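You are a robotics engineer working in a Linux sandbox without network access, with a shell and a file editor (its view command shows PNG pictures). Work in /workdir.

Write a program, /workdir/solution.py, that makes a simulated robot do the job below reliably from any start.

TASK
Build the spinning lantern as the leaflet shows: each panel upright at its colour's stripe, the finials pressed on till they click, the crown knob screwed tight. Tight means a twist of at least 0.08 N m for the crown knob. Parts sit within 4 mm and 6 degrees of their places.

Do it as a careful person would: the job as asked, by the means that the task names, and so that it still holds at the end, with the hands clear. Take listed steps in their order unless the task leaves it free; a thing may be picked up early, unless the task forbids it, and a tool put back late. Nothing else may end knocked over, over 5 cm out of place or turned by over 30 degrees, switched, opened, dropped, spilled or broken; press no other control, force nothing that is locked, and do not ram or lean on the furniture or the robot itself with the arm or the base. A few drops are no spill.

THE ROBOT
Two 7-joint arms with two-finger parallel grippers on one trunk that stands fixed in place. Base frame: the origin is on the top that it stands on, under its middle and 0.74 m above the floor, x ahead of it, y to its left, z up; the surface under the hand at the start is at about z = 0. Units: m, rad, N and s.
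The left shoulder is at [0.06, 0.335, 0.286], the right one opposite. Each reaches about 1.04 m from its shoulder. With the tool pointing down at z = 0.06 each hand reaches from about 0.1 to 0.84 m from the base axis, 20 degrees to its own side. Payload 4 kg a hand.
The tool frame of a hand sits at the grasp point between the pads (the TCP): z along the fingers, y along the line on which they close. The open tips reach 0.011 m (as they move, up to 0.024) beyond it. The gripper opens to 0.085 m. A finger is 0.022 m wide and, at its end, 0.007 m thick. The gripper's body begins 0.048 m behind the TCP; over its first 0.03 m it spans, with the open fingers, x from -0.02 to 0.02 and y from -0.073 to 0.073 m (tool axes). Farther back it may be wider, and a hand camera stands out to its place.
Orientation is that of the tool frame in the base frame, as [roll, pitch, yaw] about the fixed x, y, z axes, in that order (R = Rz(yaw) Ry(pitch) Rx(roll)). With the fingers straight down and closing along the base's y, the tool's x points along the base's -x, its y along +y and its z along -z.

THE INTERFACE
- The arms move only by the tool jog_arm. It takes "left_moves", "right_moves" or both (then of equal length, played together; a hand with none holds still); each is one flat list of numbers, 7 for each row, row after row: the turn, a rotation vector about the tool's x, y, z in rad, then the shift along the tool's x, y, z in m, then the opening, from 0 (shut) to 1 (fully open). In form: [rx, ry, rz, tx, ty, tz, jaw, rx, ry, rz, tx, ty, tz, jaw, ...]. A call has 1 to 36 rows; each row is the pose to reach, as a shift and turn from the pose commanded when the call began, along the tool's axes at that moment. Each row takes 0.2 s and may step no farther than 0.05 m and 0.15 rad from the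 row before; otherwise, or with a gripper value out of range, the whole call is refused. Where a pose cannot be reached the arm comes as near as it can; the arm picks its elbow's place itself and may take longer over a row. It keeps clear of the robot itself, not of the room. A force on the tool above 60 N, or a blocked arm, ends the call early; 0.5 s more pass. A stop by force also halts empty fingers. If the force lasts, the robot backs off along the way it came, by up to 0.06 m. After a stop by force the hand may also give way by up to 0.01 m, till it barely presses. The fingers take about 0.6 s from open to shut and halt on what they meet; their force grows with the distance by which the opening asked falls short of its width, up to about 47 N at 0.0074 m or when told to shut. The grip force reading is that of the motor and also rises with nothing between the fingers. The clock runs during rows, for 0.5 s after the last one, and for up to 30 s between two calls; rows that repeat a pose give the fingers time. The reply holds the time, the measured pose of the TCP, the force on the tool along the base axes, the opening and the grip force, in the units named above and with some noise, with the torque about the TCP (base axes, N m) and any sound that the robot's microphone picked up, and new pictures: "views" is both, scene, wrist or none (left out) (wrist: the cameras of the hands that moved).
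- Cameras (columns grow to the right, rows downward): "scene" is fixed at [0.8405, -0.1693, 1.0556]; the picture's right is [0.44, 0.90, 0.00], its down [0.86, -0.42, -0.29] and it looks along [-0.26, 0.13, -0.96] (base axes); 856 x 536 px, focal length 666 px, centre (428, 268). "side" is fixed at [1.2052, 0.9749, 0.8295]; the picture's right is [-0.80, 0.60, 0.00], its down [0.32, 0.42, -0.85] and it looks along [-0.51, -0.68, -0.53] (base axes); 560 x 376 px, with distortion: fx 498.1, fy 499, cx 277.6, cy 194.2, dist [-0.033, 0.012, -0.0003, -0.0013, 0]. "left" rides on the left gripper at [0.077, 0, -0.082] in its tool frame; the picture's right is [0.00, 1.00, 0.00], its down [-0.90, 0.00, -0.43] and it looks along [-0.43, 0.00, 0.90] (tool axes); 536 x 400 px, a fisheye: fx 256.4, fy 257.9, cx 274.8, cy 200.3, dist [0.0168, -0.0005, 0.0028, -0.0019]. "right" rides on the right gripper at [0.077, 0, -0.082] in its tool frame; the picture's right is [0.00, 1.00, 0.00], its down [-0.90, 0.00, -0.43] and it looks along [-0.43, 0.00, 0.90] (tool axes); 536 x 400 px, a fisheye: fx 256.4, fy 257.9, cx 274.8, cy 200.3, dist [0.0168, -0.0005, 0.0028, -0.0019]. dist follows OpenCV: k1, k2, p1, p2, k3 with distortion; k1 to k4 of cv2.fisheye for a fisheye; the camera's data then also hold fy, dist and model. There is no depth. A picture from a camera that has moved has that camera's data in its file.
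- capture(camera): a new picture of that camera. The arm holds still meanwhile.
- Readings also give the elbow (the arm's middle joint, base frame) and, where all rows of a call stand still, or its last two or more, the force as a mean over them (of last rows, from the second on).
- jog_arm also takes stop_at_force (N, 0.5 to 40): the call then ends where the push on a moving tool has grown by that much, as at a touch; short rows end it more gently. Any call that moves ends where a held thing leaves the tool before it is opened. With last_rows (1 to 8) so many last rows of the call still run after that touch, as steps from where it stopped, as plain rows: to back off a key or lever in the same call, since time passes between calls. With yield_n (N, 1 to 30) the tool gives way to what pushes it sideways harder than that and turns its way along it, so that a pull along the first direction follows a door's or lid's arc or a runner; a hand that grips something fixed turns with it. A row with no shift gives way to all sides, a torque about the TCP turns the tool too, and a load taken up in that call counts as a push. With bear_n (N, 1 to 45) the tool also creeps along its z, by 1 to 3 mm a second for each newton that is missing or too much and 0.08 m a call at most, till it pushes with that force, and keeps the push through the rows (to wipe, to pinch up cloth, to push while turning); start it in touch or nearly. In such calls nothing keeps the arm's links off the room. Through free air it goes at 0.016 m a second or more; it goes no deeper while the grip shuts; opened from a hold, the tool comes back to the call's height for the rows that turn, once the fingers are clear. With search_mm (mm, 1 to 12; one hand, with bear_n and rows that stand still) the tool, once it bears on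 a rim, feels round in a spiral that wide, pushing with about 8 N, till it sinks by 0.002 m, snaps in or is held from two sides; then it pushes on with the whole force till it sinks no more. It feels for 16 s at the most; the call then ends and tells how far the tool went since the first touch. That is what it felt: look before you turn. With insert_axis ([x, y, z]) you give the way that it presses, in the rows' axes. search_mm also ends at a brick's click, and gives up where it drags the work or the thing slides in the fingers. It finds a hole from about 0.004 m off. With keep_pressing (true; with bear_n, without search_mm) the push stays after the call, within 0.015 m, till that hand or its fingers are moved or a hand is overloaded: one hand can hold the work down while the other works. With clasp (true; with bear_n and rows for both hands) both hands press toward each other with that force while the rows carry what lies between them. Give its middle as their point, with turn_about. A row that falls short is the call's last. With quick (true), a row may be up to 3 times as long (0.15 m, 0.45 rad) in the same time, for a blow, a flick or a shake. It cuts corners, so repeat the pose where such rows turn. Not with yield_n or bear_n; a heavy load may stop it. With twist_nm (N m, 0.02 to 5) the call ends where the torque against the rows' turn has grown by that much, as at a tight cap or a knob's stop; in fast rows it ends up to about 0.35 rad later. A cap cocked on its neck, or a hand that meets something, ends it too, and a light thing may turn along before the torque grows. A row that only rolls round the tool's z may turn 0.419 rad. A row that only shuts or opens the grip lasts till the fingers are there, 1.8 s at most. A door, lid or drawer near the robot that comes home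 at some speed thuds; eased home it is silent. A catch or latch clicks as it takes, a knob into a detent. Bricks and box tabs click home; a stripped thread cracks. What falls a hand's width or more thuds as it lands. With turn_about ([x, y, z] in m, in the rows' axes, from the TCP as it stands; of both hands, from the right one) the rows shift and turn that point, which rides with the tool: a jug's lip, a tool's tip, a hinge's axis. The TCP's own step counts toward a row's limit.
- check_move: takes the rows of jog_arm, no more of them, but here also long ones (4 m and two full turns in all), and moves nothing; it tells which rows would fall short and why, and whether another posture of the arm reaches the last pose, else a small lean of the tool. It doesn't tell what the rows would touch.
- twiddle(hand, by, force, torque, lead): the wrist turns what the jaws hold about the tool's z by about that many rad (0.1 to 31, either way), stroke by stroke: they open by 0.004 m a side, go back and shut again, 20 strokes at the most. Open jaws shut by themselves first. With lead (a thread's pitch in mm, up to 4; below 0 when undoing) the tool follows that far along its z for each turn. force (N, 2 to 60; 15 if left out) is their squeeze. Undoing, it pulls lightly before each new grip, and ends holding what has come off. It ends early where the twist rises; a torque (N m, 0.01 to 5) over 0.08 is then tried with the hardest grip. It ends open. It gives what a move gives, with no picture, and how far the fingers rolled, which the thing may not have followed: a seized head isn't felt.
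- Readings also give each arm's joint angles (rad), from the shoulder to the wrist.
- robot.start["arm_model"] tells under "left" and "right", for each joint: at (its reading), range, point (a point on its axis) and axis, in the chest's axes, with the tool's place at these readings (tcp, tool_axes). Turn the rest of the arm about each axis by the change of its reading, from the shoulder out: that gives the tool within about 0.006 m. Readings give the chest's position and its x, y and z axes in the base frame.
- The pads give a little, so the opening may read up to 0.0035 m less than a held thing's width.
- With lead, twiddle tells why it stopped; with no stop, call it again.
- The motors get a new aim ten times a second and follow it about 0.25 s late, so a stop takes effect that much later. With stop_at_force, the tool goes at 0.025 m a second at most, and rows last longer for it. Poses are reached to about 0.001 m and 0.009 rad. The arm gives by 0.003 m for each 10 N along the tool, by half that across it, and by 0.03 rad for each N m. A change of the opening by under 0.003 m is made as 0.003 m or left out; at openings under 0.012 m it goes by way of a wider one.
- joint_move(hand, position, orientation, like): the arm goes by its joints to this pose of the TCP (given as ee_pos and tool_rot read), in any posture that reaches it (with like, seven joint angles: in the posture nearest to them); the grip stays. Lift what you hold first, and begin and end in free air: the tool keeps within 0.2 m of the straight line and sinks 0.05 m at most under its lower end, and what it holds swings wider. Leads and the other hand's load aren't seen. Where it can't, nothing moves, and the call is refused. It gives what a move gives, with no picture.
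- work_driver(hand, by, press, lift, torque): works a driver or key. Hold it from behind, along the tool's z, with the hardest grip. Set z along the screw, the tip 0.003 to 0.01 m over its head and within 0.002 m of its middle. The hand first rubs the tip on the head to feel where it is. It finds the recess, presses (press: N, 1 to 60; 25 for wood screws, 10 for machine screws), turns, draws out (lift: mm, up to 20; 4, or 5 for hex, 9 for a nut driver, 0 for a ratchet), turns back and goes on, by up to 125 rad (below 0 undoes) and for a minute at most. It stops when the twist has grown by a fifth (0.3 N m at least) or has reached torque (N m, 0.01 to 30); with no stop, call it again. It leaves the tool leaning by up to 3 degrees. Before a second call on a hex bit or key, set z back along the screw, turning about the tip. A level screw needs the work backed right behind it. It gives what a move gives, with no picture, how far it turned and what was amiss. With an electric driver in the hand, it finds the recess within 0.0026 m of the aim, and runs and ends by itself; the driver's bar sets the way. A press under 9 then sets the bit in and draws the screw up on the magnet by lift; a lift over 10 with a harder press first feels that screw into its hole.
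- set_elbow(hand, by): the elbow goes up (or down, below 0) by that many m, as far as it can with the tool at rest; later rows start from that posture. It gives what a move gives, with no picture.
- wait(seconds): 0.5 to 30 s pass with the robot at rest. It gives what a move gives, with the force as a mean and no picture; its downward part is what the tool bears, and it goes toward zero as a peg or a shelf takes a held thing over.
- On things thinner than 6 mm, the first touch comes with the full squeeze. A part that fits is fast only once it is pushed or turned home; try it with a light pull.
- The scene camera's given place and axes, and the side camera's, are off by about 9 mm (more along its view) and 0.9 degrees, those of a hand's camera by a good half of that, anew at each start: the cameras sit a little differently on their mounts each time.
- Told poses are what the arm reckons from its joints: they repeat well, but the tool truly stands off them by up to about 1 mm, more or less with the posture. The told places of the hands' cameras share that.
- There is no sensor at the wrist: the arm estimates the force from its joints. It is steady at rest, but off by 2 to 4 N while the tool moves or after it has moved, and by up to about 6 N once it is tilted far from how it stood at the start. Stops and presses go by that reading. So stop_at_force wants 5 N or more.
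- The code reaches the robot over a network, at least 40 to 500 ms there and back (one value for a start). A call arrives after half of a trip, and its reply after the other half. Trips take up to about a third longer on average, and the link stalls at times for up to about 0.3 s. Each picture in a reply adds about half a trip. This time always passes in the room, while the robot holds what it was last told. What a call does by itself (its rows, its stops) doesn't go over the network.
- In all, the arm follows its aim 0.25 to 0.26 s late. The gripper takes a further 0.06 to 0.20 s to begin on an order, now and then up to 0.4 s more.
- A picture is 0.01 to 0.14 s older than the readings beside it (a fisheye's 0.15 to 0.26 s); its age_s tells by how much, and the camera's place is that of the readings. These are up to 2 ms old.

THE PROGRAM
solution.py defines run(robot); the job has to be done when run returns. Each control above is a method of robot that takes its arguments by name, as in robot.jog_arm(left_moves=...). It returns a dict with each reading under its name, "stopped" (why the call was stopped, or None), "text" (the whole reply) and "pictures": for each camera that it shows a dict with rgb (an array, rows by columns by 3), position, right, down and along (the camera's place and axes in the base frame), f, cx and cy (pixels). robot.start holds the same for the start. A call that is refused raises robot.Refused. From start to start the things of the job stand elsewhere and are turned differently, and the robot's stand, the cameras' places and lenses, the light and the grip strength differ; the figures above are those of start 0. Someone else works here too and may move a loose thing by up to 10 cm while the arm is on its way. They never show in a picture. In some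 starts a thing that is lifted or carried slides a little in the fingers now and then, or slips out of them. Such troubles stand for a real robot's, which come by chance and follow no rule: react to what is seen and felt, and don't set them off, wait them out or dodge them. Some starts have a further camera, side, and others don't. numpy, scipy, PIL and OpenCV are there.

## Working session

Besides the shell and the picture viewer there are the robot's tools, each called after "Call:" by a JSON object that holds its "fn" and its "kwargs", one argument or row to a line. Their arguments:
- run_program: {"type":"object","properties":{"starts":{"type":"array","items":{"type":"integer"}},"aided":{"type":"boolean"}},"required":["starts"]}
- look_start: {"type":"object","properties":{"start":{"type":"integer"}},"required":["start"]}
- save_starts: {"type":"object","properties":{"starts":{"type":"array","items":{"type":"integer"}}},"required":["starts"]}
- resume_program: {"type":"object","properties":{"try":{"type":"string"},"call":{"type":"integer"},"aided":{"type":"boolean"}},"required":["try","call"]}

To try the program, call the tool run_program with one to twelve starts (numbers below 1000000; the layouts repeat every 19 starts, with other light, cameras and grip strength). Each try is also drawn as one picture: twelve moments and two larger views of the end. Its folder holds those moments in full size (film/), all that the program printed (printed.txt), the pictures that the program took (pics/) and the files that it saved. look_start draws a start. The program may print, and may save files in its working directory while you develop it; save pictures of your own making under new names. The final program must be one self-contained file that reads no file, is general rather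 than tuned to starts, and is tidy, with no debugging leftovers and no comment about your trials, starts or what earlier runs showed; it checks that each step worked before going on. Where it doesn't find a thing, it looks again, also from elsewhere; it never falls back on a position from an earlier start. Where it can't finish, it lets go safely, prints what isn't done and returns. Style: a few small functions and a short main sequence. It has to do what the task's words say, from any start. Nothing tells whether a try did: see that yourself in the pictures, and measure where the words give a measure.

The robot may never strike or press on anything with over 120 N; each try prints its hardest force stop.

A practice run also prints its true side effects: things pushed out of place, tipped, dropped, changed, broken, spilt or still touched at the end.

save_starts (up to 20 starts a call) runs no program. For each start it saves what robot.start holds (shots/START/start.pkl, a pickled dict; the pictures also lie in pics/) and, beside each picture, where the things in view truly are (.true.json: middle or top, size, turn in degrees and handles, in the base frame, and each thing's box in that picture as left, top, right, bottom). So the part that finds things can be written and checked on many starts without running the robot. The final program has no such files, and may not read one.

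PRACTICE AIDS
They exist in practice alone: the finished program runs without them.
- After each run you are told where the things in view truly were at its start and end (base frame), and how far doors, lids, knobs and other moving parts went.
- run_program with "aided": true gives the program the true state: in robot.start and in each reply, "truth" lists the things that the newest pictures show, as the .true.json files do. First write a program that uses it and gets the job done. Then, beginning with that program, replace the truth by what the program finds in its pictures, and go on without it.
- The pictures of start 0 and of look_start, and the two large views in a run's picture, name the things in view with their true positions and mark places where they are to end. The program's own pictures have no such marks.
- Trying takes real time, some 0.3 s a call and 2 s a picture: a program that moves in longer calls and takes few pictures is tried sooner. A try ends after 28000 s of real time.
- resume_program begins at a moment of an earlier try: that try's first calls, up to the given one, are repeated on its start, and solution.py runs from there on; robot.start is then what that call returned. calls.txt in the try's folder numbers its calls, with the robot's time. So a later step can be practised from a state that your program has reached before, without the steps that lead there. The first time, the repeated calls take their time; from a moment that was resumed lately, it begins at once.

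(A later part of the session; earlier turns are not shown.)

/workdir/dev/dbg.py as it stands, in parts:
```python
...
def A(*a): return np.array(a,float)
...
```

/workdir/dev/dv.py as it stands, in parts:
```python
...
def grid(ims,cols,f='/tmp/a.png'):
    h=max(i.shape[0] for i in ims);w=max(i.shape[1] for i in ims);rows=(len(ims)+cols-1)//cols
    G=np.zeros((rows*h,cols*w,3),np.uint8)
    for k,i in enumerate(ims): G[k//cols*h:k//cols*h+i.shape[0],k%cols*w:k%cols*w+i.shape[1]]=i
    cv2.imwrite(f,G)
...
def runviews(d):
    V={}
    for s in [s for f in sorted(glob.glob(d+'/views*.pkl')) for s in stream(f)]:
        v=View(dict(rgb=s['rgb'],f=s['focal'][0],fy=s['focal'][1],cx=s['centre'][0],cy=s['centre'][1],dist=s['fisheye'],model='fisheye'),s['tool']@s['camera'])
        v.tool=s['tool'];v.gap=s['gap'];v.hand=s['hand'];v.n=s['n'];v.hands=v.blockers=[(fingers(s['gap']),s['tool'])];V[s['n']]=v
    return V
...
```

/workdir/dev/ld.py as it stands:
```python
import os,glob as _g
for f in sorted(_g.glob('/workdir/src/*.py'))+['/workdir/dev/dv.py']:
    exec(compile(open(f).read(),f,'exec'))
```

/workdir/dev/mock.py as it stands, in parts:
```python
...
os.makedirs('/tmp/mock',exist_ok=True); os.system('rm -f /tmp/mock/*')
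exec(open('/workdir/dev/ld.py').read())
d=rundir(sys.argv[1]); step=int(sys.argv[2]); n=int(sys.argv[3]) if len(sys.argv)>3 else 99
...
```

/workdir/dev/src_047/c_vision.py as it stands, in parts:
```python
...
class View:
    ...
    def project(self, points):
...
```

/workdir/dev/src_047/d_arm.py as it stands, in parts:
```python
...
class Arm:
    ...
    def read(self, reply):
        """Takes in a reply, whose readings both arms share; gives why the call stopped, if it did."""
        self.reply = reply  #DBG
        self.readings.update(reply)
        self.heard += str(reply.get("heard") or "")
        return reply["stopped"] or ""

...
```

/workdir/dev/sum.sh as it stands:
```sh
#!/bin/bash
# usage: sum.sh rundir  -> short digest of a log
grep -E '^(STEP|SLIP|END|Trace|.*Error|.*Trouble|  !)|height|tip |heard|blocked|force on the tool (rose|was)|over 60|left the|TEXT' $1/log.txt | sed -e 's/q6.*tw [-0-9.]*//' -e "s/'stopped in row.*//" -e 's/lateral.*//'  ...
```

Call:
{"fn": "run_program", "kwargs": {
  "starts": [131,132,133,134,135,136,137,138,139,140,141,142]
}}

```text
start 131: the program ran to its end; ended at 1330 s after 523 calls; force stops 0; side effects: none; picture: runs/048_start131/film.png
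truly, at the start (base frame, m): lantern plinth middle [0.498, -0.002, 0.013], turned 90.0 degrees; battery tea light middle [0.693, -0.253, 0.019], turned -31.0 degrees; battery tea light middle [0.675, -0.162, 0.019], turned 0.0 degrees; lantern spindle middle [0.573, 0.164, 0.068], turned 94.0 degrees; picture drum middle [0.587, -0.19, 0.028], turned 90.0 degrees; vane wheel middle [0.448, -0.142, 0.018], turned -159.0 degrees; grooved post middle [0.676, 0.171, 0.082], turned 94.0 degrees; grooved post middle [0.624, 0.168, 0.082], turned 94.0 degrees; grooved post middle [0.521, 0.161, 0.082], turned 94.0 degrees; grooved post middle [0.469, 0.157, 0.082], turned 94.0 degrees; red lantern panel middle [0.65, -0.325, 0.061], turned 90.0 degrees; yellow lantern panel middle [0.592, -0.325, 0.061], turned 90.0 degrees; green lantern panel middle [0.534, -0.325, 0.061], turned 90.0 degrees; blue lantern panel middle [0.476, -0.325, 0.061], turned 90.0 degrees; roof frame middle [0.486, 0.347, 0.023], turned -73.0 degrees; corner finial middle [0.669, 0.214, 0.016], turned -173.0 degrees
truly, at the end (base frame, m): lantern plinth middle [0.498, -0.002, 0.013], turned 90.0 degrees; battery tea light middle [0.499, -0.03, 0.029], turned -44.0 degrees; battery tea light middle [0.498, 0.027, 0.029], turned 22.0 degrees; lantern spindle middle [0.498, -0.001, 0.068], turned 16.0 degrees; picture drum middle [0.498, -0.002, 0.091], turned 86.0 degrees; vane wheel middle [0.497, -0.002, 0.121], turned -126.0 degrees; grooved post middle [0.553, -0.056, 0.081], turned 0.0 degrees; grooved post middle [0.442, 0.053, 0.081], turned 91.0 degrees; grooved post middle [0.552, 0.054, 0.081], turned 90.0 degrees; grooved post middle [0.443, -0.057, 0.081], turned 1.0 degrees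; red lantern panel middle [0.552, -0.001, 0.079], turned 90.0 degrees; yellow lantern panel middle [0.497, 0.054, 0.079], turned 0.0 degrees; green lantern panel middle [0.442, -0.001, 0.079], turned 90.0 degrees; blue lantern panel middle [0.497, -0.057, 0.079], turned 0.0 degrees; roof frame middle [0.497, -0.001, 0.151], turned -90.0 degrees; corner finial middle [0.442, 0.053, 0.153], turned -162.0 degrees

start 132: the program ran to its end; ended at 1311 s after 481 calls; force stops 0; side effects: none; picture: runs/048_start132/film.png
truly, at the start (base frame, m): lantern plinth middle [0.493, 0.022, 0.013], turned 101.0 degrees; battery tea light middle [0.622, -0.217, 0.019], turned -172.0 degrees; battery tea light middle [0.559, -0.233, 0.019], turned 95.0 degrees; lantern spindle middle [0.565, 0.17, 0.068], turned 90.0 degrees; picture drum middle [0.649, -0.081, 0.02], turned -4.0 degrees; vane wheel middle [0.505, -0.148, 0.018], turned 44.0 degrees; grooved post middle [0.669, 0.17, 0.082], turned 90.0 degrees; grooved post middle [0.617, 0.17, 0.082], turned 90.0 degrees; grooved post middle [0.513, 0.17, 0.082], turned 90.0 degrees; grooved post middle [0.461, 0.17, 0.082], turned 90.0 degrees; red lantern panel middle [0.65, -0.325, 0.061], turned 90.0 degrees; yellow lantern panel middle [0.592, -0.325, 0.061], turned 90.0 degrees; green lantern panel middle [0.534, -0.325, 0.061], turned 90.0 degrees; blue lantern panel middle [0.476, -0.325, 0.061], turned 90.0 degrees; roof frame middle [0.466, 0.333, 0.023], turned 87.0 degrees; corner finial middle [0.67, 0.23, 0.019], turned 90.0 degrees
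truly, at the end (base frame, m): lantern plinth middle [0.493, 0.022, 0.013], turned 101.0 degrees; battery tea light middle [0.489, 0.049, 0.029], turned 125.0 degrees; battery tea light middle [0.499, -0.005, 0.029], turned 63.0 degrees; lantern spindle middle [0.493, 0.022, 0.068], turned 97.0 degrees; picture drum middle [0.494, 0.023, 0.091], turned 40.0 degrees; vane wheel middle [0.493, 0.022, 0.121], turned 64.0 degrees; grooved post middle [0.558, -0.022, 0.081], turned 11.0 degrees; grooved post middle [0.449, -0.042, 0.081], turned 12.0 degrees; grooved post middle [0.429, 0.066, 0.081], turned 11.0 degrees; grooved post middle [0.537, 0.086, 0.081], turned 101.0 degrees; red lantern panel middle [0.547, 0.033, 0.079], turned -79.0 degrees; yellow lantern panel middle [0.482, 0.077, 0.079], turned 11.0 degrees; green lantern panel middle [0.439, 0.013, 0.079], turned 101.0 degrees; blue lantern panel middle [0.504, -0.032, 0.079], turned 11.0 degrees; roof frame middle [0.493, 0.023, 0.151], turned 101.0 degrees; corner finial middle [0.558, -0.022, 0.153], turned 100.0 degrees

start 133: the program ran to its end; ended at 1152 s after 455 calls; force stops 0; side effects: none; picture: runs/048_start133/film.png
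truly, at the start (base frame, m): lantern plinth middle [0.578, -0.002, 0.013], turned -10.0 degrees; battery tea light middle [0.665, -0.22, 0.019], turned 90.0 degrees; battery tea light middle [0.707, -0.144, 0.015], turned 28.0 degrees; lantern spindle middle [0.534, 0.158, 0.068], turned 89.0 degrees; picture drum middle [0.588, -0.147, 0.028], turned -58.0 degrees; vane wheel middle [0.487, -0.19, 0.018], turned 90.0 degrees; grooved post middle [0.638, 0.156, 0.082], turned 89.0 degrees; grooved post middle [0.586, 0.157, 0.082], turned 89.0 degrees; grooved post middle [0.482, 0.16, 0.082], turned 89.0 degrees; grooved post middle [0.43, 0.161, 0.082], turned 89.0 degrees; red lantern panel middle [0.65, -0.325, 0.061], turned 90.0 degrees; yellow lantern panel middle [0.592, -0.325, 0.061], turned 90.0 degrees; green lantern panel middle [0.534, -0.325, 0.061], turned 90.0 degrees; blue lantern panel middle [0.476, -0.325, 0.061], turned 90.0 degrees; roof frame middle [0.482, 0.391, 0.023], turned -143.0 degrees; corner finial middle [0.641, 0.216, 0.019], turned 89.0 degrees
truly, at the end (base frame, m): lantern plinth middle [0.578, -0.002, 0.013], turned -10.0 degrees; battery tea light middle [0.607, -0.007, 0.029], turned 177.0 degrees; battery tea light middle [0.551, 0.003, 0.029], turned 17.0 degrees; lantern spindle middle [0.579, -0.002, 0.068], turned 18.0 degrees; picture drum middle [0.579, -0.002, 0.091], turned -48.0 degrees; vane wheel middle [0.578, -0.003, 0.121], turned 151.0 degrees; grooved post middle [0.623, -0.066, 0.081], turned 80.0 degrees; grooved post middle [0.642, 0.042, 0.081], turned 80.0 degrees; grooved post middle [0.515, -0.047, 0.081], turned 81.0 degrees; grooved post middle [0.533, 0.061, 0.081], turned 82.0 degrees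; red lantern panel middle [0.568, -0.057, 0.079], turned -10.0 degrees; yellow lantern panel middle [0.632, -0.013, 0.079], turned -100.0 degrees; green lantern panel middle [0.588, 0.052, 0.079], turned 170.0 degrees; blue lantern panel middle [0.524, 0.007, 0.079], turned 80.0 degrees; roof frame middle [0.578, -0.003, 0.151], turned 80.0 degrees; corner finial middle [0.623, -0.066, 0.153], turned 94.0 degrees

start 134: the program ran to its end; ended at 1308 s after 453 calls; force stops 0; side effects: none; picture: runs/048_start134/film.png
truly, at the start (base frame, m): lantern plinth middle [0.541, 0.108, 0.013], turned -58.0 degrees; battery tea light middle [0.444, -0.274, 0.016], turned 33.0 degrees; battery tea light middle [0.669, -0.111, 0.019], turned -17.0 degrees; lantern spindle middle [0.565, 0.27, 0.068], turned 90.0 degrees; picture drum middle [0.6, -0.087, 0.028], turned 91.0 degrees; vane wheel middle [0.466, -0.074, 0.018], turned 86.0 degrees; grooved post middle [0.669, 0.27, 0.082], turned 90.0 degrees; grooved post middle [0.617, 0.27, 0.082], turned 90.0 degrees; grooved post middle [0.513, 0.27, 0.082], turned 90.0 degrees; grooved post middle [0.461, 0.27, 0.082], turned 90.0 degrees; red lantern panel middle [0.666, -0.22, 0.061], turned 91.0 degrees; yellow lantern panel middle [0.608, -0.222, 0.061], turned 91.0 degrees; green lantern panel middle [0.55, -0.223, 0.061], turned 91.0 degrees; blue lantern panel middle [0.492, -0.224, 0.061], turned 91.0 degrees; roof frame middle [0.48, 0.479, 0.023], turned -144.0 degrees; corner finial middle [0.67, 0.33, 0.019], turned 90.0 degrees
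truly, at the end (base frame, m): lantern plinth middle [0.541, 0.108, 0.013], turned -58.0 degrees; battery tea light middle [0.526, 0.131, 0.029], turned -28.0 degrees; battery tea light middle [0.556, 0.085, 0.029], turned 66.0 degrees; lantern spindle middle [0.541, 0.108, 0.068], turned 104.0 degrees; picture drum middle [0.541, 0.108, 0.091], turned 155.0 degrees; vane wheel middle [0.542, 0.108, 0.121], turned 124.0 degrees; grooved post middle [0.465, 0.125, 0.081], turned 32.0 degrees; grooved post middle [0.617, 0.091, 0.081], turned 33.0 degrees; grooved post middle [0.558, 0.184, 0.081], turned 32.0 degrees; grooved post middle [0.524, 0.032, 0.081], turned 32.0 degrees; red lantern panel middle [0.494, 0.079, 0.079], turned 122.0 degrees; yellow lantern panel middle [0.57, 0.061, 0.079], turned -148.0 degrees; green lantern panel middle [0.588, 0.137, 0.079], turned 122.0 degrees; blue lantern panel middle [0.512, 0.155, 0.079], turned -148.0 degrees; roof frame middle [0.541, 0.108, 0.151], turned -147.0 degrees; corner finial middle [0.524, 0.032, 0.153], turned 14.0 degrees

start 135: the program ran to its end; ended at 1146 s after 463 calls; force stops 0; side effects: none; picture: runs/048_start135/film.png
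truly, at the start (base frame, m): lantern plinth middle [0.605, 0.013, 0.013], turned 18.0 degrees; battery tea light middle [0.704, -0.327, 0.016], turned -134.0 degrees; battery tea light middle [0.683, -0.226, 0.019], turned 95.0 degrees; lantern spindle middle [0.547, 0.165, 0.068], turned 89.0 degrees; picture drum middle [0.587, -0.19, 0.028], turned 90.0 degrees; vane wheel middle [0.501, -0.176, 0.018], turned 71.0 degrees; grooved post middle [0.651, 0.163, 0.082], turned 89.0 degrees; grooved post middle [0.599, 0.164, 0.082], turned 89.0 degrees; grooved post middle [0.495, 0.166, 0.082], turned 89.0 degrees; grooved post middle [0.443, 0.167, 0.082], turned 89.0 degrees; red lantern panel middle [0.65, -0.325, 0.061], turned 90.0 degrees; yellow lantern panel middle [0.592, -0.325, 0.061], turned 90.0 degrees; green lantern panel middle [0.534, -0.325, 0.061], turned 90.0 degrees; blue lantern panel middle [0.476, -0.325, 0.061], turned 90.0 degrees; roof frame middle [0.468, 0.355, 0.023], turned -79.0 degrees; corner finial middle [0.653, 0.223, 0.019], turned 89.0 degrees
truly, at the end (base frame, m): lantern plinth middle [0.605, 0.013, 0.013], turned 18.0 degrees; battery tea light middle [0.578, 0.005, 0.029], turned 148.0 degrees; battery tea light middle [0.632, 0.022, 0.029], turned -155.0 degrees; lantern spindle middle [0.605, 0.013, 0.068], turned 32.0 degrees; picture drum middle [0.605, 0.013, 0.091], turned 121.0 degrees; vane wheel middle [0.605, 0.013, 0.121], turned 27.0 degrees; grooved post middle [0.674, -0.023, 0.081], turned 19.0 degrees; grooved post middle [0.569, -0.056, 0.081], turned 108.0 degrees; grooved post middle [0.64, 0.082, 0.081], turned 18.0 degrees; grooved post middle [0.535, 0.048, 0.081], turned 18.0 degrees;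 red lantern panel middle [0.622, -0.04, 0.079], turned -162.0 degrees; yellow lantern panel middle [0.657, 0.03, 0.079], turned -72.0 degrees; green lantern panel middle [0.588, 0.066, 0.079], turned -162.0 degrees; blue lantern panel middle [0.552, -0.004, 0.079], turned 108.0 degrees; roof frame middle [0.605, 0.014, 0.151], turned 18.0 degrees; corner finial middle [0.64, 0.082, 0.153], turned 79.0 degrees

start 136: the program ran to its end; ended at 1389 s after 481 calls; force stops 0; side effects: none; picture: runs/048_start136/film.png
truly, at the start (base frame, m): lantern plinth middle [0.555, 0.004, 0.013], turned 25.0 degrees; battery tea light middle [0.678, -0.187, 0.019], turned -101.0 degrees; battery tea light middle [0.705, -0.293, 0.016], turned 168.0 degrees; lantern spindle middle [0.565, 0.17, 0.068], turned 90.0 degrees; picture drum middle [0.581, -0.187, 0.028], turned 94.0 degrees; vane wheel middle [0.476, -0.166, 0.018], turned -178.0 degrees; grooved post middle [0.669, 0.17, 0.082], turned 90.0 degrees; grooved post middle [0.617, 0.17, 0.082], turned 90.0 degrees; grooved post middle [0.513, 0.17, 0.082], turned 90.0 degrees; grooved post middle [0.461, 0.17, 0.082], turned 90.0 degrees; red lantern panel middle [0.653, -0.317, 0.061], turned 94.0 degrees; yellow lantern panel middle [0.595, -0.321, 0.061], turned 94.0 degrees; green lantern panel middle [0.537, -0.325, 0.061], turned 94.0 degrees; blue lantern panel middle [0.479, -0.328, 0.061], turned 94.0 degrees; roof frame middle [0.503, 0.294, 0.023], turned 63.0 degrees; corner finial middle [0.67, 0.23, 0.019], turned 90.0 degrees
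truly, at the end (base frame, m): lantern plinth middle [0.555, 0.004, 0.013], turned 25.0 degrees; battery tea light middle [0.581, 0.015, 0.029], turned -81.0 degrees; battery tea light middle [0.53, -0.008, 0.029], turned -174.0 degrees; lantern spindle middle [0.555, 0.004, 0.068], turned -155.0 degrees; picture drum middle [0.555, 0.004, 0.091], turned 98.0 degrees; vane wheel middle [0.556, 0.003, 0.121], turned -160.0 degrees; grooved post middle [0.628, -0.023, 0.081], turned 24.0 degrees; grooved post middle [0.528, -0.069, 0.081], turned 25.0 degrees; grooved post middle [0.582, 0.077, 0.081], turned 24.0 degrees; grooved post middle [0.482, 0.031, 0.081], turned 26.0 degrees; red lantern panel middle [0.578, -0.047, 0.079], turned -156.0 degrees; yellow lantern panel middle [0.606, 0.027, 0.079], turned 115.0 degrees; green lantern panel middle [0.533, 0.054, 0.079], turned -156.0 degrees; blue lantern panel middle [0.505, -0.019, 0.079], turned -66.0 degrees; roof frame middle [0.555, 0.004, 0.151], turned 25.0 degrees; corner finial middle [0.528, -0.069, 0.153], turned 66.0 degrees

start 137: the program ran to its end; ended at 1185 s after 476 calls; force stops 0; side effects: none; picture: runs/048_start137/film.png
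truly, at the start (base frame, m): lantern plinth middle [0.502, 0.002, 0.013], turned 179.0 degrees; battery tea light middle [0.681, -0.216, 0.019], turned -13.0 degrees; battery tea light middle [0.693, -0.388, 0.019], turned -105.0 degrees; lantern spindle middle [0.563, 0.162, 0.068], turned 97.0 degrees; picture drum middle [0.637, -0.044, 0.02], turned -147.0 degrees; vane wheel middle [0.487, -0.19, 0.018], turned 90.0 degrees; grooved post middle [0.666, 0.174, 0.082], turned 97.0 degrees; grooved post middle [0.615, 0.168, 0.082], turned 97.0 degrees; grooved post middle [0.511, 0.156, 0.082], turned 97.0 degrees; grooved post middle [0.46, 0.15, 0.082], turned 97.0 degrees; red lantern panel middle [0.65, -0.325, 0.061], turned 90.0 degrees; yellow lantern panel middle [0.592, -0.325, 0.061], turned 90.0 degrees; green lantern panel middle [0.534, -0.325, 0.061], turned 90.0 degrees; blue lantern panel middle [0.476, -0.325, 0.061], turned 90.0 degrees; roof frame middle [0.491, 0.299, 0.023], turned 97.0 degrees; corner finial middle [0.639, 0.234, 0.016], turned -116.0 degrees
truly, at the end (base frame, m): lantern plinth middle [0.502, 0.002, 0.013], turned 179.0 degrees; battery tea light middle [0.475, 0.003, 0.029], turned -9.0 degrees; battery tea light middle [0.531, 0.002, 0.029], turned -47.0 degrees; lantern spindle middle [0.502, 0.002, 0.068], turned 95.0 degrees; picture drum middle [0.502, 0.002, 0.091], turned -77.0 degrees; vane wheel middle [0.501, 0.003, 0.121], turned 116.0 degrees; grooved post middle [0.556, -0.054, 0.081], turned 89.0 degrees; grooved post middle [0.448, 0.058, 0.081], turned 89.0 degrees; grooved post middle [0.445, -0.051, 0.081], turned 89.0 degrees; grooved post middle [0.558, 0.056, 0.081], turned 90.0 degrees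; red lantern panel middle [0.503, 0.057, 0.079], turned 179.0 degrees; yellow lantern panel middle [0.446, 0.004, 0.079], turned 89.0 degrees; green lantern panel middle [0.5, -0.053, 0.079], turned -2.0 degrees; blue lantern panel middle [0.557, 0.001, 0.079], turned 89.0 degrees; roof frame middle [0.502, 0.002, 0.151], turned 89.0 degrees; corner finial middle [0.558, 0.056, 0.153], turned 34.0 degrees

start 138: the program ran to its end; ended at 1661 s after 716 calls; force stops 0; side effects: none; picture: runs/048_start138/film.png
truly, at the start (base frame, m): lantern plinth middle [0.606, 0.013, 0.013], turned 74.0 degrees; battery tea light middle [0.665, -0.22, 0.019], turned 90.0 degrees; battery tea light middle [0.665, -0.158, 0.019], turned 90.0 degrees; lantern spindle middle [0.556, 0.171, 0.068], turned 89.0 degrees; picture drum middle [0.581, -0.176, 0.028], turned -149.0 degrees; vane wheel middle [0.479, -0.149, 0.018], turned 95.0 degrees; grooved post middle [0.66, 0.169, 0.082], turned 89.0 degrees; grooved post middle [0.608, 0.17, 0.082], turned 89.0 degrees; grooved post middle [0.504, 0.172, 0.082], turned 89.0 degrees; grooved post middle [0.452, 0.173, 0.082], turned 89.0 degrees; red lantern panel middle [0.65, -0.325, 0.061], turned 90.0 degrees; yellow lantern panel middle [0.592, -0.325, 0.061], turned 90.0 degrees; green lantern panel middle [0.534, -0.325, 0.061], turned 90.0 degrees; blue lantern panel middle [0.476, -0.325, 0.061], turned 90.0 degrees; roof frame middle [0.504, 0.317, 0.023], turned 89.0 degrees; corner finial middle [0.635, 0.221, 0.016], turned 26.0 degrees
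truly, at the end (base frame, m): lantern plinth middle [0.606, 0.012, 0.013], turned 74.0 degrees; battery tea light middle [0.599, -0.014, 0.029], turned -175.0 degrees; battery tea light middle [0.614, 0.04, 0.029], turned 88.0 degrees; lantern spindle middle [0.606, 0.013, 0.068], turned 26.0 degrees; picture drum middle [0.606, 0.013, 0.091], turned -115.0 degrees; vane wheel middle [0.606, 0.013, 0.121], turned 123.0 degrees; grooved post middle [0.643, -0.056, 0.081], turned 74.0 degrees; grooved post middle [0.674, 0.05, 0.081], turned 74.0 degrees; grooved post middle [0.567, 0.081, 0.081], turned 74.0 degrees; grooved post middle [0.537, -0.025, 0.081], turned 74.0 degrees; red lantern panel middle [0.659, -0.003, 0.079], turned -106.0 degrees; yellow lantern panel middle [0.62, 0.065, 0.079], turned 164.0 degrees; green lantern panel middle [0.552, 0.028, 0.079], turned 74.0 degrees; blue lantern panel middle [0.589, -0.04, 0.079], turned 164.0 degrees; roof frame middle [0.606, 0.013, 0.151], turned 74.0 degrees; corner finial middle [0.537, -0.025, 0.153], turned -125.0 degrees
Not done: the finial could not be picked up

start 139: the program ran to its end; ended at 1218 s after 459 calls; force stops 0; side effects: none; picture: runs/048_start139/film.png
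truly, at the start (base frame, m): lantern plinth middle [0.556, 0.081, 0.013], turned 177.0 degrees; battery tea light middle [0.704, -0.33, 0.016], turned 43.0 degrees; battery tea light middle [0.567, -0.186, 0.019], turned 36.0 degrees; lantern spindle middle [0.565, 0.22, 0.068], turned 90.0 degrees; picture drum middle [0.592, -0.118, 0.028], turned 161.0 degrees; vane wheel middle [0.463, -0.113, 0.018], turned -22.0 degrees; grooved post middle [0.669, 0.22, 0.082], turned 90.0 degrees; grooved post middle [0.617, 0.22, 0.082], turned 90.0 degrees; grooved post middle [0.513, 0.22, 0.082], turned 90.0 degrees; grooved post middle [0.461, 0.22, 0.082], turned 90.0 degrees; red lantern panel middle [0.65, -0.275, 0.061], turned 90.0 degrees; yellow lantern panel middle [0.592, -0.275, 0.061], turned 90.0 degrees; green lantern panel middle [0.534, -0.275, 0.061], turned 90.0 degrees; blue lantern panel middle [0.476, -0.275, 0.061], turned 90.0 degrees; roof frame middle [0.544, 0.434, 0.023], turned -85.0 degrees; corner finial middle [0.67, 0.28, 0.019], turned 90.0 degrees
truly, at the end (base frame, m): lantern plinth middle [0.556, 0.082, 0.013], turned 177.0 degrees; battery tea light middle [0.584, 0.081, 0.029], turned 47.0 degrees; battery tea light middle [0.528, 0.083, 0.029], turned -120.0 degrees; lantern spindle middle [0.556, 0.082, 0.068], turned 23.0 degrees; picture drum middle [0.557, 0.082, 0.091], turned -173.0 degrees; vane wheel middle [0.556, 0.081, 0.121], turned -7.0 degrees; grooved post middle [0.609, 0.024, 0.081], turned 89.0 degrees; grooved post middle [0.499, 0.029, 0.081], turned 88.0 degrees; grooved post middle [0.614, 0.134, 0.081], turned 87.0 degrees; grooved post middle [0.503, 0.139, 0.081], turned 87.0 degrees; red lantern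 panel middle [0.559, 0.137, 0.079], turned 178.0 degrees; yellow lantern panel middle [0.501, 0.084, 0.079], turned -93.0 degrees; green lantern panel middle [0.554, 0.026, 0.079], turned 178.0 degrees; blue lantern panel middle [0.611, 0.08, 0.079], turned -92.0 degrees; roof frame middle [0.556, 0.082, 0.151], turned -92.0 degrees; corner finial middle [0.609, 0.024, 0.153], turned 102.0 degrees

start 140: the program ran to its end; ended at 1119 s after 472 calls; force stops 0; side effects: none; picture: runs/048_start140/film.png
truly, at the start (base frame, m): lantern plinth middle [0.534, 0.061, 0.013], turned -23.0 degrees; battery tea light middle [0.697, -0.208, 0.016], turned -35.0 degrees; battery tea light middle [0.683, -0.116, 0.019], turned 99.0 degrees; lantern spindle middle [0.555, 0.222, 0.068], turned 91.0 degrees; picture drum middle [0.581, -0.139, 0.028], turned 90.0 degrees; vane wheel middle [0.46, -0.111, 0.018], turned 47.0 degrees; grooved post middle [0.659, 0.223, 0.082], turned 91.0 degrees; grooved post middle [0.607, 0.223, 0.082], turned 91.0 degrees; grooved post middle [0.503, 0.221, 0.082], turned 91.0 degrees; grooved post middle [0.451, 0.221, 0.082], turned 91.0 degrees; red lantern panel middle [0.644, -0.274, 0.061], turned 90.0 degrees; yellow lantern panel middle [0.586, -0.274, 0.061], turned 90.0 degrees; green lantern panel middle [0.528, -0.273, 0.061], turned 90.0 degrees; blue lantern panel middle [0.47, -0.273, 0.061], turned 90.0 degrees; roof frame middle [0.472, 0.377, 0.023], turned -151.0 degrees; corner finial middle [0.66, 0.283, 0.019], turned 91.0 degrees
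truly, at the end (base frame, m): lantern plinth middle [0.534, 0.061, 0.013], turned -23.0 degrees; battery tea light middle [0.509, 0.072, 0.029], turned -32.0 degrees; battery tea light middle [0.56, 0.05, 0.029], turned 98.0 degrees; lantern spindle middle [0.534, 0.061, 0.068], turned 109.0 degrees; picture drum middle [0.534, 0.062, 0.091], turned 150.0 degrees; vane wheel middle [0.534, 0.061, 0.121], turned 57.0 degrees; grooved post middle [0.505, 0.134, 0.081], turned 67.0 degrees; grooved post middle [0.563, -0.011, 0.081], turned 68.0 degrees; grooved post middle [0.606, 0.09, 0.081], turned 68.0 degrees; grooved post middle [0.461, 0.032, 0.081], turned 68.0 degrees; red lantern panel middle [0.512, 0.011, 0.079], turned -24.0 degrees; yellow lantern panel middle [0.584, 0.039, 0.079], turned -113.0 degrees; green lantern panel middle [0.555, 0.112, 0.079], turned 157.0 degrees; blue lantern panel middle [0.483, 0.083, 0.079], turned -113.0 degrees; roof frame middle [0.533, 0.06, 0.151], turned 157.0 degrees; corner finial middle [0.563, -0.011, 0.153], turned 93.0 degrees

start 141: the program ran to its end; ended at 1112 s after 451 calls; force stops 0; side effects: none; picture: runs/048_start141/film.png
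truly, at the start (base frame, m): lantern plinth middle [0.513, 0.113, 0.013], turned -86.0 degrees; battery tea light middle [0.678, -0.061, 0.019], turned -95.0 degrees; battery tea light middle [0.69, -0.174, 0.019], turned -96.0 degrees; lantern spindle middle [0.565, 0.27, 0.068], turned 90.0 degrees; picture drum middle [0.644, 0.002, 0.02], turned 96.0 degrees; vane wheel middle [0.523, -0.085, 0.018], turned 88.0 degrees; grooved post middle [0.669, 0.27, 0.082], turned 90.0 degrees; grooved post middle [0.617, 0.27, 0.082], turned 90.0 degrees; grooved post middle [0.513, 0.27, 0.082], turned 90.0 degrees; grooved post middle [0.461, 0.27, 0.082], turned 90.0 degrees; red lantern panel middle [0.65, -0.225, 0.061], turned 90.0 degrees; yellow lantern panel middle [0.592, -0.225, 0.061], turned 90.0 degrees; green lantern panel middle [0.534, -0.225, 0.061], turned 90.0 degrees; blue lantern panel middle [0.476, -0.225, 0.061], turned 90.0 degrees; roof frame middle [0.488, 0.456, 0.023], turned 19.0 degrees; corner finial middle [0.652, 0.332, 0.016], turned 1.0 degrees
truly, at the end (base frame, m): lantern plinth middle [0.513, 0.113, 0.013], turned -86.0 degrees; battery tea light middle [0.516, 0.085, 0.029], turned -23.0 degrees; battery tea light middle [0.511, 0.14, 0.029], turned 125.0 degrees; lantern spindle middle [0.513, 0.113, 0.068], turned 35.0 degrees; picture drum middle [0.514, 0.113, 0.091], turned 95.0 degrees; vane wheel middle [0.513, 0.112, 0.121], turned 40.0 degrees; grooved post middle [0.455, 0.164, 0.081], turned 3.0 degrees; grooved post middle [0.571, 0.061, 0.081], turned 95.0 degrees; grooved post middle [0.565, 0.171, 0.081], turned 94.0 degrees; grooved post middle [0.462, 0.054, 0.081], turned 95.0 degrees; red lantern panel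 middle [0.458, 0.11, 0.079], turned -87.0 degrees; yellow lantern panel middle [0.516, 0.058, 0.079], turned 3.0 degrees; green lantern panel middle [0.568, 0.115, 0.079], turned -87.0 degrees; blue lantern panel middle [0.511, 0.167, 0.079], turned -177.0 degrees; roof frame middle [0.514, 0.113, 0.151], turned 3.0 degrees; corner finial middle [0.455, 0.164, 0.153], turned 103.0 degrees

start 142: the program ran to its end; ended at 1274 s after 517 calls; force stops 0; side effects: none; picture: runs/048_start142/film.png
truly, at the start (base frame, m): lantern plinth middle [0.503, 0.075, 0.013], turned -84.0 degrees; battery tea light middle [0.683, -0.069, 0.019], turned -29.0 degrees; battery tea light middle [0.706, -0.256, 0.015], turned -27.0 degrees; lantern spindle middle [0.565, 0.27, 0.068], turned 90.0 degrees; picture drum middle [0.614, -0.062, 0.028], turned -177.0 degrees; vane wheel middle [0.487, -0.09, 0.018], turned 90.0 degrees; grooved post middle [0.669, 0.27, 0.082], turned 90.0 degrees; grooved post middle [0.617, 0.27, 0.082], turned 90.0 degrees; grooved post middle [0.513, 0.27, 0.082], turned 90.0 degrees; grooved post middle [0.461, 0.27, 0.082], turned 90.0 degrees; red lantern panel middle [0.65, -0.225, 0.061], turned 90.0 degrees; yellow lantern panel middle [0.592, -0.225, 0.061], turned 90.0 degrees; green lantern panel middle [0.534, -0.225, 0.061], turned 90.0 degrees; blue lantern panel middle [0.476, -0.225, 0.061], turned 90.0 degrees; roof frame middle [0.455, 0.416, 0.023], turned -100.0 degrees; corner finial middle [0.663, 0.318, 0.016], turned -44.0 degrees
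truly, at the end (base frame, m): lantern plinth middle [0.503, 0.075, 0.013], turned -84.0 degrees; battery tea light middle [0.506, 0.048, 0.029], turned -17.0 degrees; battery tea light middle [0.501, 0.104, 0.029], turned 18.0 degrees; lantern spindle middle [0.503, 0.076, 0.068], turned 32.0 degrees; picture drum middle [0.503, 0.076, 0.091], turned -172.0 degrees; vane wheel middle [0.504, 0.075, 0.121], turned 59.0 degrees; grooved post middle [0.443, 0.125, 0.081], turned 5.0 degrees; grooved post middle [0.563, 0.026, 0.081], turned 98.0 degrees; grooved post middle [0.552, 0.136, 0.081], turned 96.0 degrees; grooved post middle [0.454, 0.015, 0.081], turned 7.0 degrees; red lantern panel middle [0.448, 0.071, 0.079], turned 95.0 degrees; yellow lantern panel middle [0.508, 0.02, 0.079], turned 5.0 degrees; green lantern panel middle [0.558, 0.081, 0.079], turned -85.0 degrees; blue lantern panel middle [0.498, 0.131, 0.079], turned -175.0 degrees; roof frame middle [0.503, 0.076, 0.151], turned -174.0 degrees; corner finial middle [0.443, 0.125, 0.153], turned 175.0 degrees
```

```bash
cd /workdir; cat dev/digest.sh; dev/digest.sh 048 150 | head -70
```

```text
#!/bin/bash
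# usage: digest.sh RUN [width]
for r in /workdir/runs/$(printf %03d $((10#$1)))_*; do echo "== $(basename $r) $(cat $r/printed.txt | tr '\n' ' ')"; /workdir/dev/sum.sh $r ${2:-150} | grep -vE '^STEP [0-9]+ [a-z ]+ #[0-9]+ \|   height -?[0-2]\.[0-9] ( \|   tip at -?[01]\.[0-9])?$' | grep -vE '^$|^END' | sed -e 's/ *TEXT fingers rolled: \([0-9.]*\) | strokes: [0-9]*/ roll \1/' -e 's/| stopped: the twist at the wrist rose to the torque asked for/TIGHT/' -e 's/ \[[-0-9., ]*\]$//' | awk '/^ +roll/{printf "%s",$0;next}{printf "\n%s",$0}'; echo; done
== 048_start131 

STEP 3 drum #111 |   height 55.1 
     ! caught; now height 54.9 |   height 54.6 
     ! caught; now height 54.8 |   height 55.4 
     ! caught; now height 55.9 |   height -0.9 
STEP 17 finial #446
     ! not sighted or grabbed |   height 1.4  |   tip at 0.9 roll 15.708 roll 12.566 roll 8.779 TIGHT
   END wall 2881
== 048_start132 

STEP 3 drum #111 |   height -5.4 
STEP 5 post #146 |   height 13.7 
     ! caught; now height 13.8 |   height -0.8 
STEP 11 yellow panel #269
       r #275 play10  t 641.4 p [ 0.5895 -0.3428  0.1541] err [-0.0 0.0 -0.0 | -0.0 -0.0 -0.0] gap 0.0 31.8 F [-0.1 -1.8 -1.2]  stopped in row 9 (right h
     ! grab failed
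     ! not sighted or grabbed |   height -0.6 
STEP 15 finial #366
     ! not sighted or grabbed |   height 1.2  |   tip at 0.6 roll 16.057 roll 12.566 roll 8.762 TIGHT
   END wall 2858
== 048_start133 
 roll 15.533 roll 15.708 roll 6.51 TIGHT
   END wall 2542
== 048_start134 

STEP 3 drum #110 |   height -4.3 
STEP 10 green panel #239 |   height 112.4 
     ! caught; now height 108.8 |   height 0.0  roll 15.882 roll 12.566 roll 8.762 TIGHT
   END wall 2819
== 048_start135 

STEP 4 vane wheel #142
       r #149 play21  t 288.0 p [ 0.5309 -0.1099  0.0835] err [0.0 0.0 0.0 | 0.0 0.0 0.0] gap 0.0089 0.1 F [-0.6 -0.5 -0.7]  stopped in row 6 (right hand
   SLIP vane wheel [530.9 -109.9 83.5 | -147.5 -92.2 -12.8] |   height -0.4  roll 15.708 roll 12.566 roll 9.442 TIGHT
   END wall 2518
== 048_start136 

STEP 16 finial #373
     ! not sighted or grabbed |   height 0.4  |   tip at 0.2 roll 15.533 roll 12.741 roll 9.442 TIGHT
   END wall 2837
== 048_start137 

STEP 0 tea light #63
     ! grab failed
     ! not sighted or grabbed |   height -0.9  roll 16.057 roll 12.566 roll 8.762 TIGHT
   END wall 2673
== 048_start138 Not done: the finial could not be picked up 

STEP 16 finial #372
       l #379 play13  t 987.9 p [0.6345 0.2279 0.0826] err [0.0 0.0 0.0 | 0.0 -0.0 0.0] gap 0.0088 0.1 F [ 1.9  0.  -0.7]  stopped in row 7 (left hand): 
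   SLIP finial [634.5 227.9 82.6 | 177.8 11.2 -17.9] |   height 0.8  |   tip at -0.4
STEP 17 finial #420
       l #451 play26  t 1158.3 p [0.5571 0.17   0.1056] err [0.0 0.0 0.0 | 0.0 -0.0 -0.0] gap 0.0088 0.1 F [ 2.2  0.  -0.7]  stopped in row 9 (left hand)
   SLIP finial [557.1 170.0 105.6 | -177.9 26.4 -0.2]
     ! not sighted or grabbed
     ! grab failed
     ! not sighted or grabbed
     ! grab failed
     ! not sighted or grabbed
         TEXT left joints allow a turn about the tool's z of: [2.618, -4.887]
     ! grab failed
     ! not sighted or grabbed
     ! grab failed
     ! not sighted or grabbed
     ! grab failed
     ! not sighted or grabbed
     ! grab failed
     ! not sighted or grabbed
     ! grab failed
```

```bash
cd /workdir; dev/digest.sh 048 150 | sed -n '71,130p' | grep -v 'grab failed\|not sighted'; awk '/^STEP 17/,0' runs/048_start138/log.txt | grep -E '^(PICK|found|SLIP|STEP|TROUBLE)|fit sight|!' | cut -c1-220 | sed -e 's/ hold \[[^]]*\]//' | head -70
```

```text
   END wall 2943
== 048_start139 
 roll 15.708 roll 12.566 roll 8.762 TIGHT
   END wall 2633
== 048_start140 

STEP 13 roof frame #318
       l #325 play24  t 647.8 p [0.4726 0.3767 0.1308] err [-0.0 0.0 0.0 | 0.0 0.0 0.0] gap 0.0179 0.0 F [-0.6  1.4 -0.4]  stopped in row 4 (left hand): 
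   SLIP roof frame [472.6 376.7 130.8 | 178.5 21.9 0.5] |   height -0.7  roll 16.057 roll 15.708 roll 5.62 TIGHT
   END wall 2381
== 048_start141 
 roll 16.057 roll 12.566 roll 8.779 TIGHT
   END wall 2481
== 048_start142 

STEP 18 crown knob #474
   END wall 2757
STEP 17 finial call 420 cpu 135 wall 2040
PICK finial left cost 4.67 grip [17.2 0.0 11.0 | -69.3 -69.3 69.3] open 29 own 4.5 at [653.6 306.4 16.0 | -43.7 -82.1 -43.7] goal [550.0 320.0 16.0 | -69.3 -69.3 -69.3]
  fit sight finial v101 sup 0.63/41 d [-0.0 0.4 -1.0 | -1.5 0.0 -0.0] at [654.5 305.9 16.0 | -44.9 -81.6 -44.9]
PICK finial left cost 0.27 grip [19.1 0.0 21.1 | -0.0 -128.0 -0.0] open 28 own 0.0 at [550.0 320.0 16.0 | -69.3 -69.3 -69.3] goal [580.2 260.3 10.5 | -18.8 -10.9 -118.8]
  fit sight finial v102 sup 0.91/41 d [-0.1 -0.2 1.0 | 0.1 0.0 -0.0] at [549.8 321.0 15.9 | -69.2 -69.3 -69.2]
PICK finial left cost 0.16 grip [0.0 -0.0 27.5 | -180.0 0.0 0.0] open 28 own 0.0 at [580.0 260.0 8.0 | 0.0 0.0 0.0] goal [567.6 80.4 142.8 | -0.0 0.0 -31.2]
  fit sight finial v103 sup 1.00/36 d [-0.6 -2.7 0.0 | 0.0 -0.1 0.1] at [579.4 257.3 8.0 | 0.0 -0.1 0.1]
SLIP finial [557.1 170.0 105.6 | -177.9 26.4 -0.2]
found finial [552.7 153.8 22.0 | -64.3 72.3 64.3] 0.56
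PICK finial left cost 18.26 grip [17.9 0.0 21.9 | -0.0 -136.0 -0.0] open 28 own 0.0 at [552.7 153.8 22.0 | -74.2 -65.9 -74.2] goal [640.2 229.7 10.5 | 18.8 -10.9 118.8]
  fit sight finial v107 sup 0.38/39 d [0.5 2.3 -11.3 | 3.6 -0.0 -0.0] at [553.7 142.3 22.5 | -71.6 -67.8 -71.6]
  ! not sighted or grabbed
found finial [553.3 156.3 23.9 | -63.5 72.8 63.5] 0.64
PICK finial left cost 18.26 grip [17.9 0.0 21.9 | -0.0 -136.0 -0.0] open 28 own 0.0 at [553.3 156.3 23.9 | -75.0 -65.4 -75.0] goal [640.2 229.7 10.5 | 18.8 -10.9 118.8]
  fit sight finial v111 sup 0.33/40 d [0.3 2.0 -7.7 | 1.3 -0.0 -0.0] at [554.2 148.4 24.3 | -74.0 -66.1 -74.0]
  ! grab failed
  ! not sighted or grabbed
found finial [553.5 166.1 9.3 | -0.0 -0.0 -3.9] 0.54
PICK finial left cost 18.30 grip [0.0 -0.0 27.5 | -178.5 23.5 0.0] open 28 own 0.0 at [553.5 166.1 8.0 | -0.0 -0.0 -3.9] goal [567.6 80.4 142.8 | -0.0 0.0 -16.2]
  fit sight finial v115 sup 0.61/35 d [-6.3 -1.3 0.0 | -0.0 0.1 2.4] at [547.1 165.3 8.0 | -0.0 0.0 -1.5]
  ! grab failed
  ! not sighted or grabbed
found finial [554.0 154.3 19.9 | -67.0 70.7 67.0] 0.59
PICK finial left cost 20.39 grip [19.7 -0.0 -5.7 | 90.0 -0.0 -155.9] open 28 own 2.2 at [554.0 154.3 19.9 | -71.5 -67.8 -71.5] goal [460.0 230.0 16.0 | -69.3 -69.3 -69.3]
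  fit sight finial v119 sup 0.34/33 d [-0.0 2.6 -2.5 | 7.2 0.0 0.0] at [556.5 151.7 19.9 | -66.2 -71.2 -66.3]
  ! grab failed
  ! not sighted or grabbed
found finial [554.2 158.8 10.9 | 0.0 0.1 2.0] 0.53
PICK finial left cost 18.32 grip [0.0 -0.0 27.5 | -166.3 68.9 0.0] open 28 own 0.0 at [554.2 158.8 8.0 | 0.0 0.1 2.0] goal [567.6 80.4 142.8 | -0.0 0.0 13.8]
  fit sight finial v123 sup 0.25/35 d [-0.8 3.0 0.0 | 0.0 0.0 0.4] at [553.3 161.8 8.0 | 0.1 0.1 2.4]
  ! grab failed
  ! not sighted or grabbed
found finial [553.9 154.2 25.2 | -70.0 68.8 70.1] 0.64
PICK finial left cost 22.26 grip [17.9 0.0 21.9 | -0.0 -136.0 -0.0] open 28 own 0.0 at [553.9 154.2 25.2 | -68.5 -69.8 -68.5] goal [640.2 229.7 10.5 | 18.8 -10.9 118.8]
  fit sight finial v127 sup 0.36/40 d [0.2 2.5 -6.7 | 2.5 -0.0 -0.0] at [556.5 147.5 25.4 | -66.7 -70.9 -66.7]
  ! grab failed
  ! not sighted or grabbed
found finial [554.4 153.4 25.4 | -71.9 67.5 72.0] 0.61
PICK finial left cost 22.67 grip [17.2 0.0 11.0 | -69.3 -69.3 69.3] open 29 own 4.5 at [554.4 153.4 25.4 | -66.6 -70.9 -66.6] goal [550.0 290.0 16.0 | -69.3 -69.3 -69.3]
  fit sight finial v131 sup 0.58/39 d [-0.0 -0.4 -0.0 | 0.5 -0.0 0.0] at [554.0 153.4 25.4 | -66.2 -71.2 -66.2]
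  ! grab failed
  ! not sighted or grabbed
found finial [554.5 153.7 24.1 | -72.2 67.4 72.2] 0.56
PICK finial left cost 23.56 grip [17.2 -0.8 8.4 | -46.7 -80.9 46.7] open 30 own 5.4 at [554.5 153.7 24.1 | -66.3 -71.1 -66.3] goal [550.0 290.0 16.0 | -69.3 -69.3 -69.3]
  fit sight finial v135 sup 0.49/37 d [0.0 -0.9 -0.3 | -0.4 -0.0 0.0] at [553.6 153.3 24.1 | -66.6 -70.9 -66.6]
  ! grab failed
  ! not sighted or grabbed
found finial [554.1 153.5 24.0 | -71.6 67.8 71.6] 0.61
PICK finial left cost 23.57 grip [17.4 1.5 1.2 | -119.3 -15.7 119.3] open 26 own 5.4 at [554.1 153.5 24.0 | -67.0 -70.7 -67.0] goal [490.0 230.0 16.0 | -69.3 -69.3 -69.3]
  fit sight finial v139 sup 0.32/39 d [-0.0 0.0 -2.5 | 0.3 -0.0 0.0] at [554.2 150.9 24.0 | -66.7 -70.9 -66.8]
  ! grab failed
  ! not sighted or grabbed
found finial [553.7 154.1 25.4 | -70.4 68.6 70.4] 0.62
PICK finial left cost 23.60 grip [17.3 0.0 7.0 | -23.5 -87.8 23.5] open 28 own 5.4 at [553.7 154.1 25.4 | -68.2 -70.0 -68.2] goal [550.0 290.0 16.0 | -69.3 -69.3 -69.3]
  fit sight finial v143 sup 0.39/41 d [-0.0 1.3 -0.4 | 2.1 0.0 0.0] at [555.0 153.6 25.4 | -66.6 -70.9 -66.6]
  ! grab failed
  ! not sighted or grabbed
found finial [554.7 153.0 26.3 | -71.6 67.7 71.7] 0.63
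PICK finial left cost 26.26 grip [17.9 0.0 21.9 | -0.0 -136.0 -0.0] open 28 own 0.0 at [554.7 153.0 26.3 | -66.9 -70.8 -66.9] goal [640.2 229.7 10.5 | 18.8 -10.9 118.8]
  fit sight finial v147 sup 0.43/41 d [0.2 2.1 -5.2 | 2.0 -0.0 0.0] at [557.1 147.9 26.4 | -65.4 -71.7 -65.4]
  ! grab failed
  ! not sighted or grabbed
found finial [554.9 153.0 25.8 | -71.7 67.6 72.0] 0.64
PICK finial left cost 26.67 grip [17.2 0.0 11.0 | -69.3 -69.3 69.3] open 29 own 4.5 at [554.9 153.0 25.8 | -66.6 -70.8 -66.8] goal [550.0 290.0 16.0 | -69.3 -69.3 -69.3]
  fit sight finial v151 sup 0.56/39 d [-0.0 -0.1 -0.1 | 2.7 0.0 0.0] at [554.8 152.9 25.8 | -64.6 -72.0 -64.7]
  ! grab failed
  ! not sighted or grabbed
found finial [555.0 153.2 25.4 | -72.3 67.8 71.9] 0.61
PICK finial left cost 27.58 grip [17.4 1.5 1.2 | -119.3 -15.7 119.3] open 26 own 5.4 at [555.0 153.2 25.4 | -66.8 -71.3 -66.3] goal [490.0 230.0 16.0 | -69.3 -69.3 -69.3]
  fit sight finial v155 sup 0.42/39 d [0.0 -0.0 0.8 | 1.7 0.0 -0.0] at [554.9 154.1 25.4 | -65.5 -72.0 -65.1]
```

```bash
cd /workdir; python3 - <<'EOF'
exec(open('/workdir/dev/ld.py').read())
d='/workdir/runs/048_start138'; V=runviews(d)
ims=[]
for n in (104,105,106,107,115,131):
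    v=V[n]; p=v.project(A(.554,.16,.02)); r=60
    M=np.array([[3.3,0,200-3.3*p[0]],[0,3.3,200-3.3*p[1]]])
    im=cv2.warpAffine(v.rgb.astype(np.uint8)[:,:,::-1],M,(400,400),flags=cv2.INTER_CUBIC); cv2.putText(im,str(n),(5,20),0,.6,(255,255,255),2); ims.append(im)
grid(ims,3)
EOF
ls runs/048_start138/film | tail -5; grep -A8 "STEP 18" runs/048_start142/log.txt | cut -c1-150 | head -3;  awk '/^STEP 18/,0' runs/048_start142/log.txt | grep -E 'TEXT|height|!|SLIP' | cut -c1-200
```

```text
07_793s.png
08_976s.png
09_1205s.png
10_1415s.png
11_1661s.png
STEP 18 crown knob call 474 cpu 135 wall 1967
PICK crown knob left cost 0.22 grip [18.7 0.0 19.2 | -0.0 -128.0 -0.0] open 38 own 0.0 hold [18.7 0.0 19.2 | -0.0 -128.0 -0.0] at [617.4 347.1 21.0 | 
    l #475 play12  t 1013.1 p [0.5409 0.2588 0.2053] err [0.3 -0.4 1.3 | 0.1 -0.1 -0.2] gap 0.038 0.0 F [ 0.8 -0.2  0.8] q6 1.5 q7 -0.6 ey 0.35 sw 0.1
  ! not sighted or grabbed
   height 0.7 lateral [0.2347 0.1648]
      TEXT fingers rolled: 16.232 | strokes: 6 [0.03, 0.01, 0.01]
      TEXT fingers rolled: 12.566 | strokes: 5 [-0.02, -0.13, 0.13]
      TEXT fingers rolled: 8.762 | strokes: 5 | stopped: the twist at the wrist rose to the torque asked for [0.09, -0.13, -0.03]
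```

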